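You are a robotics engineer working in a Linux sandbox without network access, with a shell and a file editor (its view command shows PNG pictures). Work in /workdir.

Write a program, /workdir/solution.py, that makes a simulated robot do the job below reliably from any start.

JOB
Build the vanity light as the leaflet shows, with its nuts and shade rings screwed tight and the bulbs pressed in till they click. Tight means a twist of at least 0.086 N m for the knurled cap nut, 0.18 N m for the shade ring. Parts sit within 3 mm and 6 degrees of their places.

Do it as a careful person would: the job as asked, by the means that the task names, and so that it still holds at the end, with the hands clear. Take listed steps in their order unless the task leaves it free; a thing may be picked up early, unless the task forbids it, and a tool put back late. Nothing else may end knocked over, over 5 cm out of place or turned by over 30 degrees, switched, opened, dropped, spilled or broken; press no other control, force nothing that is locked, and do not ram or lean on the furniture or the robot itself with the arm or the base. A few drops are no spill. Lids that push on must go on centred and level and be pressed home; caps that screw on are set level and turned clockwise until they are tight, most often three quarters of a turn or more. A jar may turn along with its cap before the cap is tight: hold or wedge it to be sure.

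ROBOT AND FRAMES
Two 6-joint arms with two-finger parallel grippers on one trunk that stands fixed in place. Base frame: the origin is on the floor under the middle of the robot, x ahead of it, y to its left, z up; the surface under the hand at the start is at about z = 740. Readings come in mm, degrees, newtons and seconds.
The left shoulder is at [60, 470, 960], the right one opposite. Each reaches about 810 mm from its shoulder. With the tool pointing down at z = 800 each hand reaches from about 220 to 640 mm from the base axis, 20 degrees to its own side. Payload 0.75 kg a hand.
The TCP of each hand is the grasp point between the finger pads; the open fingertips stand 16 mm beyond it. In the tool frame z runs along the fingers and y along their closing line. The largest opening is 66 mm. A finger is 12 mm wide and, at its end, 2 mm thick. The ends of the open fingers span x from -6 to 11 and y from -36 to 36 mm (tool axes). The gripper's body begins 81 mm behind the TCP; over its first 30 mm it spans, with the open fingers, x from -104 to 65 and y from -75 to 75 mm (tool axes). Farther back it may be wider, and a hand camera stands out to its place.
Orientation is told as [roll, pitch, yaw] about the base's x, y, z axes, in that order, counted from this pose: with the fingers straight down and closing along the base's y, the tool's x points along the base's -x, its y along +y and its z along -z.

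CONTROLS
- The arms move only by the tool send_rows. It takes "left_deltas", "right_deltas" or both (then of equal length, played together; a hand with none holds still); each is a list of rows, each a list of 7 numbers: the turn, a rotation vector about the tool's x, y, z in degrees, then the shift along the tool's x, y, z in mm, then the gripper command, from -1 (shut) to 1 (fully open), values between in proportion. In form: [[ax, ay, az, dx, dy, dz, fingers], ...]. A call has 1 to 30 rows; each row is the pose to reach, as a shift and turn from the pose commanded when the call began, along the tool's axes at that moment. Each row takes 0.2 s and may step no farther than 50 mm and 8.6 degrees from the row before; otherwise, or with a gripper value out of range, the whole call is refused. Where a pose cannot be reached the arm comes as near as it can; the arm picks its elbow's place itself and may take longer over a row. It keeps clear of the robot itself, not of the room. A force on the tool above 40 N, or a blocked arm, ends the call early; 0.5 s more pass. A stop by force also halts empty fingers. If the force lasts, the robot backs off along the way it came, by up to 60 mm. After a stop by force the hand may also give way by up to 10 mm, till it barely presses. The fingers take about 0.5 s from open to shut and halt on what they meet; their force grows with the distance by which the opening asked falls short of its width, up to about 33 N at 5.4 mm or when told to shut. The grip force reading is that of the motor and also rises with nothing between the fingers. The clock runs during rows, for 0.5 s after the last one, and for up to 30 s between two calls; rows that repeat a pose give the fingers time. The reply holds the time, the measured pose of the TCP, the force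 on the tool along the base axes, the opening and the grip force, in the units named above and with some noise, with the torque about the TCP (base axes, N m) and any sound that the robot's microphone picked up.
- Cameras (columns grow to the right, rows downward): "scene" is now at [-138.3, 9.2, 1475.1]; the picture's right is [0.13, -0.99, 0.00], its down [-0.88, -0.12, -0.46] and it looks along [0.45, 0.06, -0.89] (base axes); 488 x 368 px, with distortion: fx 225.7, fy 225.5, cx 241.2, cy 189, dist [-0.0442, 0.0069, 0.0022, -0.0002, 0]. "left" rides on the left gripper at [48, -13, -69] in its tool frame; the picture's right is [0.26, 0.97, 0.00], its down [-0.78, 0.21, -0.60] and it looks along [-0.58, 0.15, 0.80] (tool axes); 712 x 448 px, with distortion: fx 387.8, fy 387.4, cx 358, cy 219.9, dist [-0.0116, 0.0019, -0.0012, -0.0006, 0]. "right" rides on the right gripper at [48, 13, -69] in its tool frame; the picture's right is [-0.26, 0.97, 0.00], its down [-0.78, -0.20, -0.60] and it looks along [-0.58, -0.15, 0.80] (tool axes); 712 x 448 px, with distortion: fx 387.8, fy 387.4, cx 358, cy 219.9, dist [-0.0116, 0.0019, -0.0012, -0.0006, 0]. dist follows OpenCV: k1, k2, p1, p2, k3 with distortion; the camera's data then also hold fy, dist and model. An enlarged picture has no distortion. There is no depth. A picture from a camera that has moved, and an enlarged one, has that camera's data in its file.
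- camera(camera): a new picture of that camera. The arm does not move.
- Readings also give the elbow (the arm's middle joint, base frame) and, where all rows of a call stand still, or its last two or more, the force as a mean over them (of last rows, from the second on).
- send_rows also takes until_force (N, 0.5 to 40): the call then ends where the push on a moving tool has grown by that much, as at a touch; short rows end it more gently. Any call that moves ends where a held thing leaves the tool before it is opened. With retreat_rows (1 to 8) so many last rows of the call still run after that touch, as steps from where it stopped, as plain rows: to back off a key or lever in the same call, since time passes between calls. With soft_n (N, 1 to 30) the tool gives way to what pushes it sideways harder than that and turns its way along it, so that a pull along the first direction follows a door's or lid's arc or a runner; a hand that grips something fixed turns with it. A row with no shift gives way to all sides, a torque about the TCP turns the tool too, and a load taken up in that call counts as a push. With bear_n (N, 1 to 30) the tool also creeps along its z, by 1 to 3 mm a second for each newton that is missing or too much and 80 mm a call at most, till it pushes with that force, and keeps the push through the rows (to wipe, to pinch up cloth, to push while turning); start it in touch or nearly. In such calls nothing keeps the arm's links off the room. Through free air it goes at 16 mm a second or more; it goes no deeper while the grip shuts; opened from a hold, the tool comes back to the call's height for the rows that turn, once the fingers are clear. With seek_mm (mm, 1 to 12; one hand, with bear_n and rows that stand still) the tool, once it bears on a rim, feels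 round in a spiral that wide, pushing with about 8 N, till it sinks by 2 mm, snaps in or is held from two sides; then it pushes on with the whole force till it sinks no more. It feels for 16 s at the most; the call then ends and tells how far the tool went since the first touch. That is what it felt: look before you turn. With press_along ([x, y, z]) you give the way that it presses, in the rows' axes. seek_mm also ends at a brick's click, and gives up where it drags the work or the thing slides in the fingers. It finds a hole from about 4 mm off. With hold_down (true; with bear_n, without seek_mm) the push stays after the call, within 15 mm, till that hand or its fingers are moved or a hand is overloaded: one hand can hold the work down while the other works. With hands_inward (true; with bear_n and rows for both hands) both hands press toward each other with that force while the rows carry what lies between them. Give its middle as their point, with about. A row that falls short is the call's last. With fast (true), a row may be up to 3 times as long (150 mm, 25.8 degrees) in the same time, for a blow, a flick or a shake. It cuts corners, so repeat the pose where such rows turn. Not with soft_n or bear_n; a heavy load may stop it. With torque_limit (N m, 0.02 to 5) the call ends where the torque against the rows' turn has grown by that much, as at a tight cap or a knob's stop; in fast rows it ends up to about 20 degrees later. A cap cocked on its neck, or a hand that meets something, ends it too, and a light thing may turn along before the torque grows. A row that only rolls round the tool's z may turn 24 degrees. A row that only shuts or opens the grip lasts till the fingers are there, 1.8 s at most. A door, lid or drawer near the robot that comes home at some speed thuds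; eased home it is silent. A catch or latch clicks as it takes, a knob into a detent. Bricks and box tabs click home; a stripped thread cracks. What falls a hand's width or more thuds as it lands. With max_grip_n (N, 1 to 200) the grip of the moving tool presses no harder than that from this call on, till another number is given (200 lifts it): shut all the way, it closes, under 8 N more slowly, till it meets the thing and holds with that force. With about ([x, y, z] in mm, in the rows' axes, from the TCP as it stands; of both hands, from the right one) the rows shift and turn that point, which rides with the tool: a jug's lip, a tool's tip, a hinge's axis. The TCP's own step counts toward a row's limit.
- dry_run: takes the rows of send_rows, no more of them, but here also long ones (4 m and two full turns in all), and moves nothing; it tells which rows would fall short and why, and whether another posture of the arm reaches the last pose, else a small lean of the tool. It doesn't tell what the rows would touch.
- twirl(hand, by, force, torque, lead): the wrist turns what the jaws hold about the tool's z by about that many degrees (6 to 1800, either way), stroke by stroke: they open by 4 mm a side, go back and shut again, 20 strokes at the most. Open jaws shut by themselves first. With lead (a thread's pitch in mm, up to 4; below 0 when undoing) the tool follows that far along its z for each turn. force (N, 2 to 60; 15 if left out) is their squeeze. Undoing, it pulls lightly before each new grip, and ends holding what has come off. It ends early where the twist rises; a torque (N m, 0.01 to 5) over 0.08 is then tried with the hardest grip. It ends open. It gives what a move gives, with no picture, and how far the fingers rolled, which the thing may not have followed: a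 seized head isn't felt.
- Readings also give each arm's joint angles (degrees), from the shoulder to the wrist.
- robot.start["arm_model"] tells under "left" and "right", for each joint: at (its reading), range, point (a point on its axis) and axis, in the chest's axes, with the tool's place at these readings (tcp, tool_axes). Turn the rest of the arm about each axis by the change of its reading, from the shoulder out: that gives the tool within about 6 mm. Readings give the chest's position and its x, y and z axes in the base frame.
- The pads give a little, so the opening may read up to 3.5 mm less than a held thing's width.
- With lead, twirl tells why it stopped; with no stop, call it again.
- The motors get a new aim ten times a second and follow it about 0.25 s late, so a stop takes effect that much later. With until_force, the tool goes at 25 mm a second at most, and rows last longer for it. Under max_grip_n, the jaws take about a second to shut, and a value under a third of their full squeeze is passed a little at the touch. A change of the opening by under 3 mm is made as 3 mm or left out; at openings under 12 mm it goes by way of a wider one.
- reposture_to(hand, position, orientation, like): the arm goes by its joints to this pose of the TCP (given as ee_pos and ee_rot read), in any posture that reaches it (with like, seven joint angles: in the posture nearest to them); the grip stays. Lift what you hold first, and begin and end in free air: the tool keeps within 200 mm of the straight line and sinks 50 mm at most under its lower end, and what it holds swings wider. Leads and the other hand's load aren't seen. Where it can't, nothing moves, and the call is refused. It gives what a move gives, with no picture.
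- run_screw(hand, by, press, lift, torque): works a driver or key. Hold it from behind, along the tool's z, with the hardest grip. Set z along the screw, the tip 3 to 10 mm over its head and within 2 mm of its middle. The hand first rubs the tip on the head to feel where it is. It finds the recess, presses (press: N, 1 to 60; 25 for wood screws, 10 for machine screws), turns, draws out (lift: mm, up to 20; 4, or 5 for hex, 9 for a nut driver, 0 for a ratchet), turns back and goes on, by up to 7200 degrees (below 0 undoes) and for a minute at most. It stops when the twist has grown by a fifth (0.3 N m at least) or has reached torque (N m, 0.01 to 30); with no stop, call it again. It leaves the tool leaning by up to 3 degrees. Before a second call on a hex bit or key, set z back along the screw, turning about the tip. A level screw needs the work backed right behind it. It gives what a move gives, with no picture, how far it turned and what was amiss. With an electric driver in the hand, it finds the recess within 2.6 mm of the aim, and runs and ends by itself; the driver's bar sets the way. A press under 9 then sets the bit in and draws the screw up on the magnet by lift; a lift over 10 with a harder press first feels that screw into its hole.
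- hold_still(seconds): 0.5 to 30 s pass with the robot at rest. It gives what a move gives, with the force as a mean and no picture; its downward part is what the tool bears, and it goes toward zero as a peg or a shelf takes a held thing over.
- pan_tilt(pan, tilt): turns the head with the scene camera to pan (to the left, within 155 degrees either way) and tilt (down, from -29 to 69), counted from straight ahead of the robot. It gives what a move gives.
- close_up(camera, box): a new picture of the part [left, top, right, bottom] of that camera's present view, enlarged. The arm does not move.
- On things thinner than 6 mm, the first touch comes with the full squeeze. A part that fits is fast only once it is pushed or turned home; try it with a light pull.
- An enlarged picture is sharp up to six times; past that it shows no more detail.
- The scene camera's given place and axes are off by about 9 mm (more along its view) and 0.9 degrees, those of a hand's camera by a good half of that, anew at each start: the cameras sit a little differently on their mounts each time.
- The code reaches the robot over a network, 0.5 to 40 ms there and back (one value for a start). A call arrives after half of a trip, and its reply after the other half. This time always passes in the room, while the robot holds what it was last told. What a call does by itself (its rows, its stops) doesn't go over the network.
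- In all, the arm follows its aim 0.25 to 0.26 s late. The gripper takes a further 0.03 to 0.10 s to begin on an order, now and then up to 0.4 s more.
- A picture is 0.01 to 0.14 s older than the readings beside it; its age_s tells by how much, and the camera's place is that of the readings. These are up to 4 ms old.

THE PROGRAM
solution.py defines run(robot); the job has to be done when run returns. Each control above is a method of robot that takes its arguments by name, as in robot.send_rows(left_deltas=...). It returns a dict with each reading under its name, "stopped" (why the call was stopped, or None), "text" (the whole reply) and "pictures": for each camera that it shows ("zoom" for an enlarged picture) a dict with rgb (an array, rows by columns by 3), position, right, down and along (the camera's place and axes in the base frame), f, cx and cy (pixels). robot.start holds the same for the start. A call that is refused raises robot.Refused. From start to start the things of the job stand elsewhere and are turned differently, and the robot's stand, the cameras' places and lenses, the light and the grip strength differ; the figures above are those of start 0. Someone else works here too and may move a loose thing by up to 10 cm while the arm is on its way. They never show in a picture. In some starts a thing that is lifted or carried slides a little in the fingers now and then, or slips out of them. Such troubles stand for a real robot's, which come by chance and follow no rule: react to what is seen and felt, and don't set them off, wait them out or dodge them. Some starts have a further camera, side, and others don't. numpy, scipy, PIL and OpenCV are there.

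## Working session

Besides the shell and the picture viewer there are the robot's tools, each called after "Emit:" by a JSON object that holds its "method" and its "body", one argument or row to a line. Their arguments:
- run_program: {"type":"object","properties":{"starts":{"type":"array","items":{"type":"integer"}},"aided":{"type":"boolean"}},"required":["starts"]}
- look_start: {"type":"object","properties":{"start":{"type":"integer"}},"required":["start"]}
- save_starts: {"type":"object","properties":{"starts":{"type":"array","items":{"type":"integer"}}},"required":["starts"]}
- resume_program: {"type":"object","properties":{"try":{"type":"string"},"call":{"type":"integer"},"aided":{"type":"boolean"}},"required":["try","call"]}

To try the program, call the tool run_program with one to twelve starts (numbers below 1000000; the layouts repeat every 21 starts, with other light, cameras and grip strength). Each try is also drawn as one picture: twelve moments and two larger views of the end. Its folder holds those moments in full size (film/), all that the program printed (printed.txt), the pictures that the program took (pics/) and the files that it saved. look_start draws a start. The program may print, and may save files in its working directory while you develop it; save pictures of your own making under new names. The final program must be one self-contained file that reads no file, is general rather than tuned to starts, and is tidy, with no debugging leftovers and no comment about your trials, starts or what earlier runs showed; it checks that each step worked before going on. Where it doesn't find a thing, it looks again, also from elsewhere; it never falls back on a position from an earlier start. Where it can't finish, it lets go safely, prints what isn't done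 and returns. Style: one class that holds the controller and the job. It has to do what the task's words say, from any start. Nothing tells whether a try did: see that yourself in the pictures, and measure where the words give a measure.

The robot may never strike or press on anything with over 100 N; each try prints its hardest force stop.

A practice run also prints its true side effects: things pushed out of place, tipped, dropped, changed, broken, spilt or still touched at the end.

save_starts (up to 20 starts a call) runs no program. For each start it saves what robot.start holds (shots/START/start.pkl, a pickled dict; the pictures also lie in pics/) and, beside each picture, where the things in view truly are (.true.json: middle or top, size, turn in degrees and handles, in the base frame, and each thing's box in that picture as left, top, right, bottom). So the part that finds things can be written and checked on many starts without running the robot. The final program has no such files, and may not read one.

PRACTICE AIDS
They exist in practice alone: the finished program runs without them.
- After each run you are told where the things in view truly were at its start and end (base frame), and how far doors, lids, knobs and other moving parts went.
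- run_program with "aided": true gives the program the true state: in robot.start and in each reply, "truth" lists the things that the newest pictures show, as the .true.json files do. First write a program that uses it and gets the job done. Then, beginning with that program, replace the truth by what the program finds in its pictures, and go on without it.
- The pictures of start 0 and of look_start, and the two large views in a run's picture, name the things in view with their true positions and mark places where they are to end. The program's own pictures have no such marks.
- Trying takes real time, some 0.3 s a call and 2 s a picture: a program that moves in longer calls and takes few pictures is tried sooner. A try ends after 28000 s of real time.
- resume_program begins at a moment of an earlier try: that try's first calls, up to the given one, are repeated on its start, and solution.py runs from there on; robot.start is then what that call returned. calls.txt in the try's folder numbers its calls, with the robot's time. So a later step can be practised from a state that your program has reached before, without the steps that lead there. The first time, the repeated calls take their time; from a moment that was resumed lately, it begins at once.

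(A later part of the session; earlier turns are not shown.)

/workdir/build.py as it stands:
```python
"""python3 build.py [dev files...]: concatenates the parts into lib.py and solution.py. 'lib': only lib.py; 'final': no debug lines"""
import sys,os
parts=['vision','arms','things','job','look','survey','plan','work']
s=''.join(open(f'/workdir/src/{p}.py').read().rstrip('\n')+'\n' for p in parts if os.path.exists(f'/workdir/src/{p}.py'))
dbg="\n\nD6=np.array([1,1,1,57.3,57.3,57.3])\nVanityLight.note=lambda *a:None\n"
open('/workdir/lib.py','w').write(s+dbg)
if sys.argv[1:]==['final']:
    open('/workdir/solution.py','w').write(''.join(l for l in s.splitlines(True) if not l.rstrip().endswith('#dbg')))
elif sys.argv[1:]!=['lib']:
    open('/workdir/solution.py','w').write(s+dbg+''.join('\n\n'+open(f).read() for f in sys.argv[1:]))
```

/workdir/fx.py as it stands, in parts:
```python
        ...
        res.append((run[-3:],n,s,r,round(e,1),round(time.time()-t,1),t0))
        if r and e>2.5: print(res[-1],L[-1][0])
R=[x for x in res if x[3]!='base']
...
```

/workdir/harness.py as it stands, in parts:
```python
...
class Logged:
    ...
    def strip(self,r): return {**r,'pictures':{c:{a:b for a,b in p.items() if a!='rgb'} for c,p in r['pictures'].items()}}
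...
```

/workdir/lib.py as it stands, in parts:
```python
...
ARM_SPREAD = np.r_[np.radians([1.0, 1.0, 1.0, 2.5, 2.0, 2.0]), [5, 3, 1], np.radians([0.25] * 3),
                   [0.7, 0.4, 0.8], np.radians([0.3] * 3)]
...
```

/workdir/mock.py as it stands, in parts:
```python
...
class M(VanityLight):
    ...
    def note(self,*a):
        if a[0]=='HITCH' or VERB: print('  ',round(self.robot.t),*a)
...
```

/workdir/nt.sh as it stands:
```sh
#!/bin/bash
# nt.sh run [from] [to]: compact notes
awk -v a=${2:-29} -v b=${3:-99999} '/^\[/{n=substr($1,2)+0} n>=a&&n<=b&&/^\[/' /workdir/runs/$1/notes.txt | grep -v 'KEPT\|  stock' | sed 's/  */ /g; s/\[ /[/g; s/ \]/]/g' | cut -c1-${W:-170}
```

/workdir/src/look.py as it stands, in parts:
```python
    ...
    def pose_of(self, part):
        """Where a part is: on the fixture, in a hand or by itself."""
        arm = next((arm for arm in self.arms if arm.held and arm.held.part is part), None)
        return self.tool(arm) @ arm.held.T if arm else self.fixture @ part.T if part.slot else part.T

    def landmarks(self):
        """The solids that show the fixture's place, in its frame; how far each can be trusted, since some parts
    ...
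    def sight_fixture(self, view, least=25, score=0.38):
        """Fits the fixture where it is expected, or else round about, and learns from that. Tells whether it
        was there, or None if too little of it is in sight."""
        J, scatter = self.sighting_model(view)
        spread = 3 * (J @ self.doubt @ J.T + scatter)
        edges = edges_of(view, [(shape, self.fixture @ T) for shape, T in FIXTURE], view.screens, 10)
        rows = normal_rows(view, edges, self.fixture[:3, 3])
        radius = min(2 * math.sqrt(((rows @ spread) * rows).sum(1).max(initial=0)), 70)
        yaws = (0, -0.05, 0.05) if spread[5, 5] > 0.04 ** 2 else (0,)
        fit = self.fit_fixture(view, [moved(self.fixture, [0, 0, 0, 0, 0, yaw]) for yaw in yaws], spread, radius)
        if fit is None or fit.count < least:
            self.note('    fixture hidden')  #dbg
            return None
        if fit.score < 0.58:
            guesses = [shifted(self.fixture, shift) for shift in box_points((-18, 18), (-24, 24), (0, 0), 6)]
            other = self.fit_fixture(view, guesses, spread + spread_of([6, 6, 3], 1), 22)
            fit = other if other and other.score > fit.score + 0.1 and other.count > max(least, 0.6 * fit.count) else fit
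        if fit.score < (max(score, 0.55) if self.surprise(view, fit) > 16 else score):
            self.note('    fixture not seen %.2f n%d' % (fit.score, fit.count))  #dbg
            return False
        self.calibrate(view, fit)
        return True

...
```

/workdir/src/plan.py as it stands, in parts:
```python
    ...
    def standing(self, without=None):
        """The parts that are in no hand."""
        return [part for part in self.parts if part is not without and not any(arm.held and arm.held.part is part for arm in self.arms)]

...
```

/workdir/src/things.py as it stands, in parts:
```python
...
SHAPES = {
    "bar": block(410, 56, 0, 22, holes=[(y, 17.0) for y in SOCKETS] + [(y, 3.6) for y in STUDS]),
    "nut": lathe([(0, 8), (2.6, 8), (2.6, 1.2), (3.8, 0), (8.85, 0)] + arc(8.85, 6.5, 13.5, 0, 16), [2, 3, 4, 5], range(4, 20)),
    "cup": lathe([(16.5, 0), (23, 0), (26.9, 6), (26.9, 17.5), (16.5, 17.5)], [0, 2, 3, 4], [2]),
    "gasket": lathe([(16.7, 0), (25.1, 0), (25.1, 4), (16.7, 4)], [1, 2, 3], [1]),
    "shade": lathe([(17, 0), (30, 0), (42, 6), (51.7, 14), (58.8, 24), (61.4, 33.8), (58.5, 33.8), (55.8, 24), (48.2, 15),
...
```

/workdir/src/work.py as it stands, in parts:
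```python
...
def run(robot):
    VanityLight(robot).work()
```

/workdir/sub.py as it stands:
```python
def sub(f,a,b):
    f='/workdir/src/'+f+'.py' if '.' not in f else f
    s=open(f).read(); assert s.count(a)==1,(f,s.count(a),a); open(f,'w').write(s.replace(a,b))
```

```bash
cd /workdir && python3 - <<'E'
s=open('fx.py').read()
s=s.replace("        if r and e>2.5: print(res[-1],L[-1][0])","        if not r or e>2.5: print(run[-3:],n,s,r,'e %.1f'%e,L[-1][0].strip(),'| base',L[0][0].strip())")
open('fx.py','w').write(s)
E
(python3 fx.py 027_start109 027_start111 027_start112 > /tmp/a.txt &  python3 fx.py 027_start113 027_start115 027_start124 > /tmp/b.txt; wait); cat /tmp/a.txt /tmp/b.txt | sed 's/fixture not seen//' | cut -c1-130
```

```text
109 432 0.55 False e 5.9  0.43 n408 | base calib 0.55 n292 chi 2
109 463 0.58 False e 12.8  0.54 n194 | base calib 0.58 n221 chi 1
109 484 0.56 False e 9.1  0.53 n253 | base calib 0.56 n248 chi 1
109 577 0.62 False e 12.4  0.52 n201 | base calib 0.62 n176 chi 1
111 83 0.84 False e 9.0  0.39 n198 | base calib 0.84 n130 chi 2
111 148 0.82 False e 15.1  0.52 n340 | base calib 0.82 n215 chi 1
111 476 0.57 False e 5.6  0.48 n226 | base calib 0.57 n188 chi 0
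111 520 0.58 False e 6.5  0.55 n234 | base calib 0.58 n237 chi 1
111 552 0.51 False e 12.2  0.46 n164 | base calib 0.50 n162 chi 5
112 74 0.77 False e 9.7  0.38 n386 | base calib 0.77 n248 chi 15
112 267 0.62 False e 16.3  0.51 n276 | base calib 0.62 n244 chi 8
112 340 0.7 True e 3.8 calib 0.62 n128 chi 95 | base calib 0.70 n125 chi 2
112 375 0.53 True e 3.8 calib 0.56 n254 chi 73 | base calib 0.53 n142 chi 0
112 476 0.52 False e 13.0  0.49 n395 | base calib 0.52 n387 chi 0
112 520 0.55 False e 15.0  0.49 n239 | base calib 0.55 n239 chi 1
112 550 0.45 False e 13.5  0.47 n176 | base calib 0.52 n151 chi 5
112 589 0.58 False e 17.2  0.47 n279 | base calib 0.58 n248 chi 2
112 635 0.59 False e 13.4  0.40 n203 | base calib 0.59 n131 chi 3
47 good 29 wrong 2 refused 16 hidden 0 t 0.9851063829787233 t0 0.47237372398376465 1.638625144958496
('113', 102, 0.75, 'base', None)
113 223 0.68 True e 4.8 calib 0.75 n97 chi 3 | base calib 0.68 n103 chi 1
113 459 0.49 False e 11.8  0.44 n189 | base calib 0.45 n178 chi 3
113 500 0.52 False e 9.1  0.54 n257 | base calib 0.52 n260 chi 2
113 534 0.5 False e 16.1  0.50 n250 | base calib 0.50 n228 chi 0
115 280 0.77 True e 11.3 calib 0.63 n136 chi 2 | base calib 0.77 n146 chi 0
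115 316 0.8 False e 13.8  0.51 n330 | base calib 0.80 n186 chi 2
115 433 0.54 False e 13.7  0.50 n221 | base calib 0.54 n202 chi 0
115 557 0.54 False e 12.5  0.48 n216 | base calib 0.54 n196 chi 3
115 590 0.58 False e 12.7  0.50 n303 | base calib 0.58 n279 chi 1
124 75 0.73 True e 23.6 calib 0.82 n88 chi 301 | base calib 0.73 n100 chi 4
124 145 0.79 False e 15.9  0.54 n271 | base calib 0.79 n187 chi 1
124 231 0.78 True e 9.3 calib 0.59 n155 chi 276 | base calib 0.78 n129 chi 3
124 268 0.8 False e 10.4  0.48 n182 | base calib 0.80 n117 chi 0
124 380 0.48 False e 15.4  0.48 n280 | base calib 0.46 n280 chi 0
124 418 0.41 False e 13.1  0.43 n263 | base calib 0.40 n219 chi 2
124 462 0.6 False e 16.4  0.53 n219 | base calib 0.60 n197 chi 6
124 589 0.53 False e 15.6  0.45 n362 | base calib 0.53 n268 chi 1
49 good 32 wrong 4 refused 13 hidden 0 t 0.8244897959183675 t0 0.44014336138355487 1.631978988647461
```

```bash
cd /workdir && python3 - <<'E'
from sub import sub
sub('vision','''        result = Record(T=T, score=float((worth * np.exp(-0.5 * (miss / 1.0) ** 2)).max(1).mean()), count=len(J),
                        information=information)''','''        score = np.average((worth * np.exp(-0.5 * miss ** 2)).max(1), weights=trusted)
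        result = Record(T=T, score=float(score), count=len(J), information=information)''')
sub('vision','''def circle(radius, step):''','''def blank(shape):
    """A solid that hides others but shows no edges."""
    return Record(**{**vars(shape), "rims": [], "walls": [], "balls": [], "lines": [], "holes": []})


def circle(radius, step):''')
sub('look','''        sit with play; and the parts that only hide them."""''','''        sit with play; and the loose parts that hide them."""''')
sub('look','''            if part.slot and part.slot.done and part.kind not in ("bar", "cup"):
                marks.append((SHAPES[part.kind], part.T))
''','''            if part.slot:
                shows = part.slot.done and part.kind not in ("bar", "cup")
                marks.append((SHAPES[part.kind] if shows else blank(SHAPES[part.kind]), part.T))
''')
sub('plan','''        marks, trust, _ = self.landmarks()
        screens = [(SHAPES[part.kind], self.pose_of(part)) for part in self.standing() if not part.slot or part.kind in ("bar", "cup")]
''','''        marks, trust, _ = self.landmarks()
        screens = [(SHAPES[part.kind], part.T) for part in self.standing() if not part.slot]
''')
E
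python3 build.py lib; (python3 fx.py 027_start109 027_start111 027_start112 > /tmp/a.txt &  python3 fx.py 027_start113 027_start115 027_start124 > /tmp/b.txt; wait); cat /tmp/a.txt /tmp/b.txt | sed 's/fixture not seen//' | cut -c1-130
```

```text
112 340 0.7 True e 3.1 calib 0.65 n134 chi 115 | base calib 0.70 n125 chi 2
47 good 46 wrong 1 refused 0 hidden 0 t 0.7829787234042555 t0 0.2137975997113167 1.4925611019134521
('113', 102, 0.75, 'base', None)
113 223 0.68 True e 4.8 calib 0.75 n97 chi 3 | base calib 0.68 n103 chi 1
113 459 0.49 False e 11.8  0.51 n182 | base calib 0.51 n185 chi 3
124 75 0.73 True e 9.2 calib 0.70 n107 chi 71 | base calib 0.73 n100 chi 4
124 380 0.48 False e 15.4  0.53 n250 | base calib 0.53 n252 chi 0
49 good 45 wrong 2 refused 2 hidden 0 t 0.7346938775510204 t0 0.19425584345447774 1.395033597946167
```

```bash
cd /workdir && python3 - <<'E'
from sub import sub
sub('look','''        if fit.score < (max(score, 0.55) if self.surprise(view, fit) > 16 else score):
            self.note('    fixture not seen %.2f n%d' % (fit.score, fit.count))  #dbg
''','''        if fit.score < (max(score, 0.5) if self.surprise(view, fit) > 16 else score):
            self.note('    fixture not seen %.2f n%d' % (fit.score, fit.count))  #dbg
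            self.unsettle_arm(view.arm, 0.2)
''')
sub('job','''    def surprise(self, view, fit):''','''    def unsettle_arm(self, arm, share):
        """Adds that share of the first doubt about an arm's errors."""
        self.doubt[:36, :36] += np.diag(np.kron([arm.side > 0, arm.side < 0], share * ARM_SPREAD) ** 2)

    def surprise(self, view, fit):''')
sub('job','''        self.doubt[:36, :36] += np.diag(np.kron([view.arm.side > 0, view.arm.side < 0], 0.03 * ARM_SPREAD) ** 2)
''','''        self.unsettle_arm(view.arm, 0.03)
''')
sub('work','''        if not self.sight_fixture(view) and not held.doubted:
            held.doubted = True
''','''        seen = self.sight_fixture(view)
        if not seen and held.doubts < (1 if seen is None else 3):
            held.doubts += 1
            arm.blocked.append(arm.q)
''')
sub('work','misses=0, doubted=False)','misses=0, doubts=0)')
E
W=130 ./nt.sh 027_start113 47 112 | grep -v "KEPT\|hidden"; W=130 ./nt.sh 027_start113 160 178 | grep -v "KEPT\|hidden\|settle"
```

```text
[48 58.5] part 0.74 0.74 n50 [-8.24 -7.85 -1.8] axis [-0. 0. 1.] z 747.1
[49 60.2] UNSURE [-0.08 2.22 0.75 -0.14 -0.37 0.53]
[49 60.2] settle [-9.31 -6.58 -17.5 -1.7 2.07 -0.41]
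[50 61.0] UNSURE [-0.01 0.59 0.29 -0.08 -0.78 0.28]
[50 61.0] settle [3.13 1.47 -5.11 0.56 -1.36 -0.22]
[51 61.7] UNSURE [-0.02 0.38 0.13 -0.03 -1.12 0.6]
[51 61.7] settle [2.67 1.37 -4.74 0.27 -1.18 -0.5]
[52 62.5] UNSURE [0.02 0.45 -0.14 -0.09 -0.93 0.8]
[52 62.5] settle [2.52 1.32 -4.57 -0.03 -1.01 -0.58]
[53 63.4] gap 0.0 high 4.3
[55 66.5] UNSURE [0.08 -0.05 0.03 0.27 0.02 -0.28]
[55 66.5] HITCH the fingers missed the nut
[55 66.5] PICK nut right cost 8.0 grip 7 [464.9 -182.21 748.83] lean 35 d 500 q456 [39. 64. 59.] to -70.0
[56 68.2] UNSURE [-0.14 -0.19 -0.02 0.28 0.08 0.36]
[59 69.9] part 0.75 0.75 n50 [-8.03 -10.17 -1.69] axis [-0. -0.01 1.] z 747.1
[60 71.5] settle [-1.09 0.88 1.47 0.25 0.18 0.14]
[61 72.4] gap 17.0 high -2.5
[62 73.8] DELIVER nut cost 5.6 -70.0 lean 35 d 558 q456 [18. 35. 149.]
[64 75.9] load 0.89 n57 [0.6 0.18 2.49 -1.28 -2.39 -0.95] at [2.69 0.18 20.89] gap 17.0
[64 75.9] calib 0.76 n215 chi 4 [-3.3 -8.21 -1.16 -0.65 -1.99 0.2] fixture [-5.09 -5.17 -0.8]
[65 77.5] settle [1.26 -0.96 0.07 0.19 -0.15 -0.08]
[66 78.2] settle [-0.05 1.18 3.48 1.11 0.82 -0.76]
[67 79.0] settle [0.13 0.78 3.39 0.83 0.98 -0.9]
[68 79.9] settle [-0.63 0.04 3.22 0.3 0.48 0.23]
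[69 80.8] lower to 42.0: 49.5 [0.55 -68.14] [1.2, 2.2, 6.7]
[70 97.5] > send_rows the right tool went since the first touch: [4.2, 9.7, -6.0]
[70 97.5] sought 43.9 [3.73 -57.62]
[72 99.8] UNSURE [-0.27 0.01 -0.16 0.3 -0.27 -0.03]
[73 102.4] UNSURE [-0.66 -0.17 0.39 0.55 -0.75 -0.86]
[77 106.7] calib 0.81 n145 chi 1 [-0.09 -1.33 0.28 -0.09 0.03 0.08] fixture [0.04 -0.49 0.02]
[77 106.7] POST nut -70.0 left lean 0 d 544 q456 [-5. 68. -160.]
[78 108.0] settle [1.37 1.41 -1.17 0.05 -0.15 -0.01]
[79 108.7] settle [0.87 0.48 0.15 -0.17 0.07 0.2]
[80 109.5] settle [0.91 0.24 0.36 -0.22 -0.07 0.19]
[81 111.2] grip 0.0 [-0.52 0.54 49.74] twist 0.020 turned 0
[83 113.7] HITCH the fingers missed the nut on its post
[85 114.6] calib 0.81 n147 chi 0 [-0.12 0.06 0.17 -0.02 -0.04 0.1] fixture [-0.2 0.02 0.08]
[85 114.6] POST nut -70.0 left lean 0 d 544 q456 [-5. 68. -160.]
[86 115.9] settle [0.76 1.29 -0.79 0.19 -0.01 0.21]
[87 116.7] settle [-0.5 -1.09 0.84 -0.3 0.31 0.3]
[88 117.4] settle [1.19 -0.53 2.64 -0.17 -0.19 0.21]
[89 118.1] settle [-0.15 0.22 2.86 0.11 0.17 0.14]
[90 120.2] grip 4.2 [-0.46 1.18 45.36] twist -0.050 turned 0
[92 122.7] FORGET nut [439.44 83.9 792.]
[92 122.7] TRUE [446.0, 100.0, 796.0] tilt 87 est-true [-6.6 -16.1 6.]
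[92 122.7] HITCH the fingers missed the nut on its post
[92 122.7] SEARCH nut [439.44 83.9 802.] 0
[97 125.3] calib 0.79 n347 chi 1 [1.17 0.97 0.49 -0.07 0.31 -0.04] fixture [0.66 0.8 -0.07]
[97 125.3] seat 0.17 0.26 n22 [-0.54 -0.09 36.18] tilt 0.3 want 38.0
[97 125.3] TRUE [446.0, 100.0, 796.0] tilt 87 est-true [-6.5 -15.4 -0.8]
[97 125.3] seat 0.16 0.18 n52 [-1.52 -1.16 39.65] tilt 5.8 want 38.0
[97 125.3] TRUE [446.0, 100.0, 796.0] tilt 87 est-true [-7.3 -15.5 2.6]
[97 125.3] seat 0.00 0.00 n0 [0. -0. 38.] tilt 0.0 want 38.0
[97 125.3] TRUE [446.0, 100.0, 796.0] tilt 87 est-true [-6. -15.3 1.]
[97 125.3] seat 0.00 0.00 n0 [0. -0. 38.] tilt 0.0 want 38.0
[97 125.3] TRUE [446.0, 100.0, 796.0] tilt 87 est-true [-6. -15.3 1.]
[97 125.3] seat 0.08 0.10 n31 [1.25 0.88 47.63] tilt 0.2 want 38.0
[97 125.3] TRUE [446.0, 100.0, 796.0] tilt 87 est-true [-5.5 125.6 10.6]
[97 125.3] seat 0.00 0.00 n0 [-0. -0. 38.] tilt 0.0 want 38.0
[97 125.3] TRUE [446.0, 100.0, 796.0] tilt 87 est-true [-6.8 124.7 1.]
[97 125.3] seat 0.16 0.27 n35 [1.37 -6.27 33.21] tilt 1.7 want 38.0
[97 125.3] TRUE [446.0, 100.0, 796.0] tilt 87 est-true [-5.6 118.6 -3.8]
[97 125.3] seat 0.00 0.00 n0 [-0. -0. 38.] tilt 0.0 want 38.0
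[97 125.3] TRUE [446.0, 100.0, 796.0] tilt 87 est-true [-6.8 124.7 1.]
[97 125.3] SEARCH nut [439.44 83.9 802.] 0.7
[102 127.5] calib 0.75 n341 chi 0 [0.22 -0.35 0.29 0.1 0.12 0.07] fixture [0.03 -0.15 0.03]
[102 127.5] seat 0.12 0.25 n25 [0.7 0.53 49.98] tilt 1.0 want 38.0
[102 127.5] TRUE [446.0, 100.0, 796.0] tilt 87 est-true [-5.1 -15. 13.]
[102 127.5] seat 0.17 0.34 n21 [-3.57 -4.7 34.36] tilt 0.6 want 38.0
[102 127.5] TRUE [446.0, 100.0, 796.0] tilt 87 est-true [-9.5 -20.2 -2.6]
[102 127.5] seat 0.00 0.00 n0 [0. 0. 38.] tilt 0.0 want 38.0
[102 127.5] TRUE [446.0, 100.0, 796.0] tilt 87 est-true [-5.9 -15.5 1.]
[102 127.5] seat 0.00 0.00 n0 [0. 0. 38.] tilt 0.0 want 38.0
[102 127.5] TRUE [446.0, 100.0, 796.0] tilt 87 est-true [-5.9 -15.5 1.]
[102 127.5] seat 0.09 0.11 n29 [0.97 0.52 47.32] tilt 0.7 want 38.0
[102 127.5] TRUE [446.0, 100.0, 796.0] tilt 87 est-true [-5.7 125.1 10.3]
[102 127.5] seat 0.00 0.00 n0 [0. 0. 38.] tilt 0.0 want 38.0
[102 127.5] TRUE [446.0, 100.0, 796.0] tilt 87 est-true [-6.8 124.5 1.]
[102 127.5] seat 0.16 0.18 n53 [3.81 -4.82 41.32] tilt 3.0 want 38.0
[102 127.5] TRUE [446.0, 100.0, 796.0] tilt 87 est-true [-2.6 120.1 4.3]
[102 127.5] seat 0.00 0.00 n0 [0. 0. 38.] tilt 0.0 want 38.0
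[102 127.5] TRUE [446.0, 100.0, 796.0] tilt 87 est-true [-6.8 124.5 1.]
[102 127.5] SEARCH nut [439.44 83.9 802.] -0.7
[107 130.3] calib 0.78 n304 chi 1 [0.52 0.07 0.36 -0.08 0.19 -0.03] fixture [0.12 0.03 -0.02]
[107 130.3] PICK nut right cost 6.4 grip 7 [391.13 -249.31 748.61] lean 35 d 523 q456 [1. 90. 0.] to -70.0
[110 135.3] part 0.81 0.81 n53 [-1.67 0.66 0.55] axis [-0. 0. 1.] z 749.2
[111 136.9] settle [1.74 -0.96 2.15 0.19 -0.05 -0.08]
[112 137.8] gap 17.0 high -2.1
[161 232.3] PICK nut right cost 10.5 grip 0 [372.04 -276.57 747.07] lean 0 d 368 q456 [-1. 37. 0.] to [315.22 -0.34]
[163 236.4] UNSURE [0.26 0.77 0.64 0.78 -0.35 -0.51]
[166 238.2] part 0.27 0.27 n73 [-30.18 18.11 11.36] axis [0.85 -0.52 -0.] z 758.4
[166 238.2] FORGET nut [372.04 -276.57 747.07]
[166 238.2] TRUE [440.0, 80.0, 796.0] tilt 0 est-true [-68. -356.6 -38.9]
[166 238.2] HITCH the nut is not where it was
[166 238.2] SEARCH nut [372.02 -276.57 757.07] 0
[171 240.0] seat 0.00 0.00 n0 [0. 0. 38.] tilt 0.0 want 38.0
[171 240.0] TRUE [460.0, 110.0, 796.0] tilt 87 est-true [-22.4 114.7 1.]
[171 240.0] seat 0.00 0.00 n0 [0. 0. 38.] tilt 0.0 want 38.0
[171 240.0] TRUE [460.0, 110.0, 796.0] tilt 87 est-true [-22.4 114.7 1.]
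[171 240.0] seat 0.00 0.00 n0 [0. 0. 38.] tilt 0.0 want 38.0
[171 240.0] TRUE [460.0, 110.0, 796.0] tilt 87 est-true [-22.4 114.7 1.]
[171 240.0] seat 0.00 0.00 n0 [0. 0. 38.] tilt 0.0 want 38.0
[171 240.0] TRUE [460.0, 110.0, 796.0] tilt 87 est-true [-22.4 114.7 1.]
[171 240.0] SEARCH nut [372.02 -276.57 757.07] 0.7
[176 242.9] calib 0.70 n254 chi 2 [-1.38 -0.99 0.76 0.4 -0.02 -0.34] fixture [-0.06 -1.3 -0.25]
[176 242.9] seat 0.20 0.36 n18 [-0.28 0.11 42.56] tilt 0.6 want 38.0
[176 242.9] TRUE [460.0, 110.0, 796.0] tilt 87 est-true [-22.5 113.5 5.6]
[176 242.9] seat 0.00 0.00 n0 [-0. 0. 38.] tilt 0.0 want 38.0
[176 242.9] TRUE [460.0, 110.0, 796.0] tilt 87 est-true [-22.1 113.4 1.]
[176 242.9] seat 0.00 0.00 n0 [-0. 0. 38.] tilt 0.0 want 38.0
[176 242.9] TRUE [460.0, 110.0, 796.0] tilt 87 est-true [-22.1 113.4 1.]
[176 242.9] seat 0.00 0.00 n0 [-0. 0. 38.] tilt 0.0 want 38.0
[176 242.9] TRUE [460.0, 110.0, 796.0] tilt 87 est-true [-22.1 113.4 1.]
[176 242.9] SEARCH nut [372.02 -276.57 757.07] -0.7
```

```bash
cd /workdir && wc -l src/*.py && ls runs | tail -20
```

```text
   111 src/arms.py
   287 src/job.py
   156 src/look.py
   195 src/plan.py
   248 src/survey.py
   197 src/things.py
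   394 src/vision.py
   442 src/work.py
  2030 total
024_start71
024_start72
024_start74
024_start82
025_start84
025_start85
025_start88
025_start89
025_start91
025_start94
026_start84
026_start91
027_start105
027_start109
027_start111
027_start112
027_start113
027_start114
027_start115
027_start124
```

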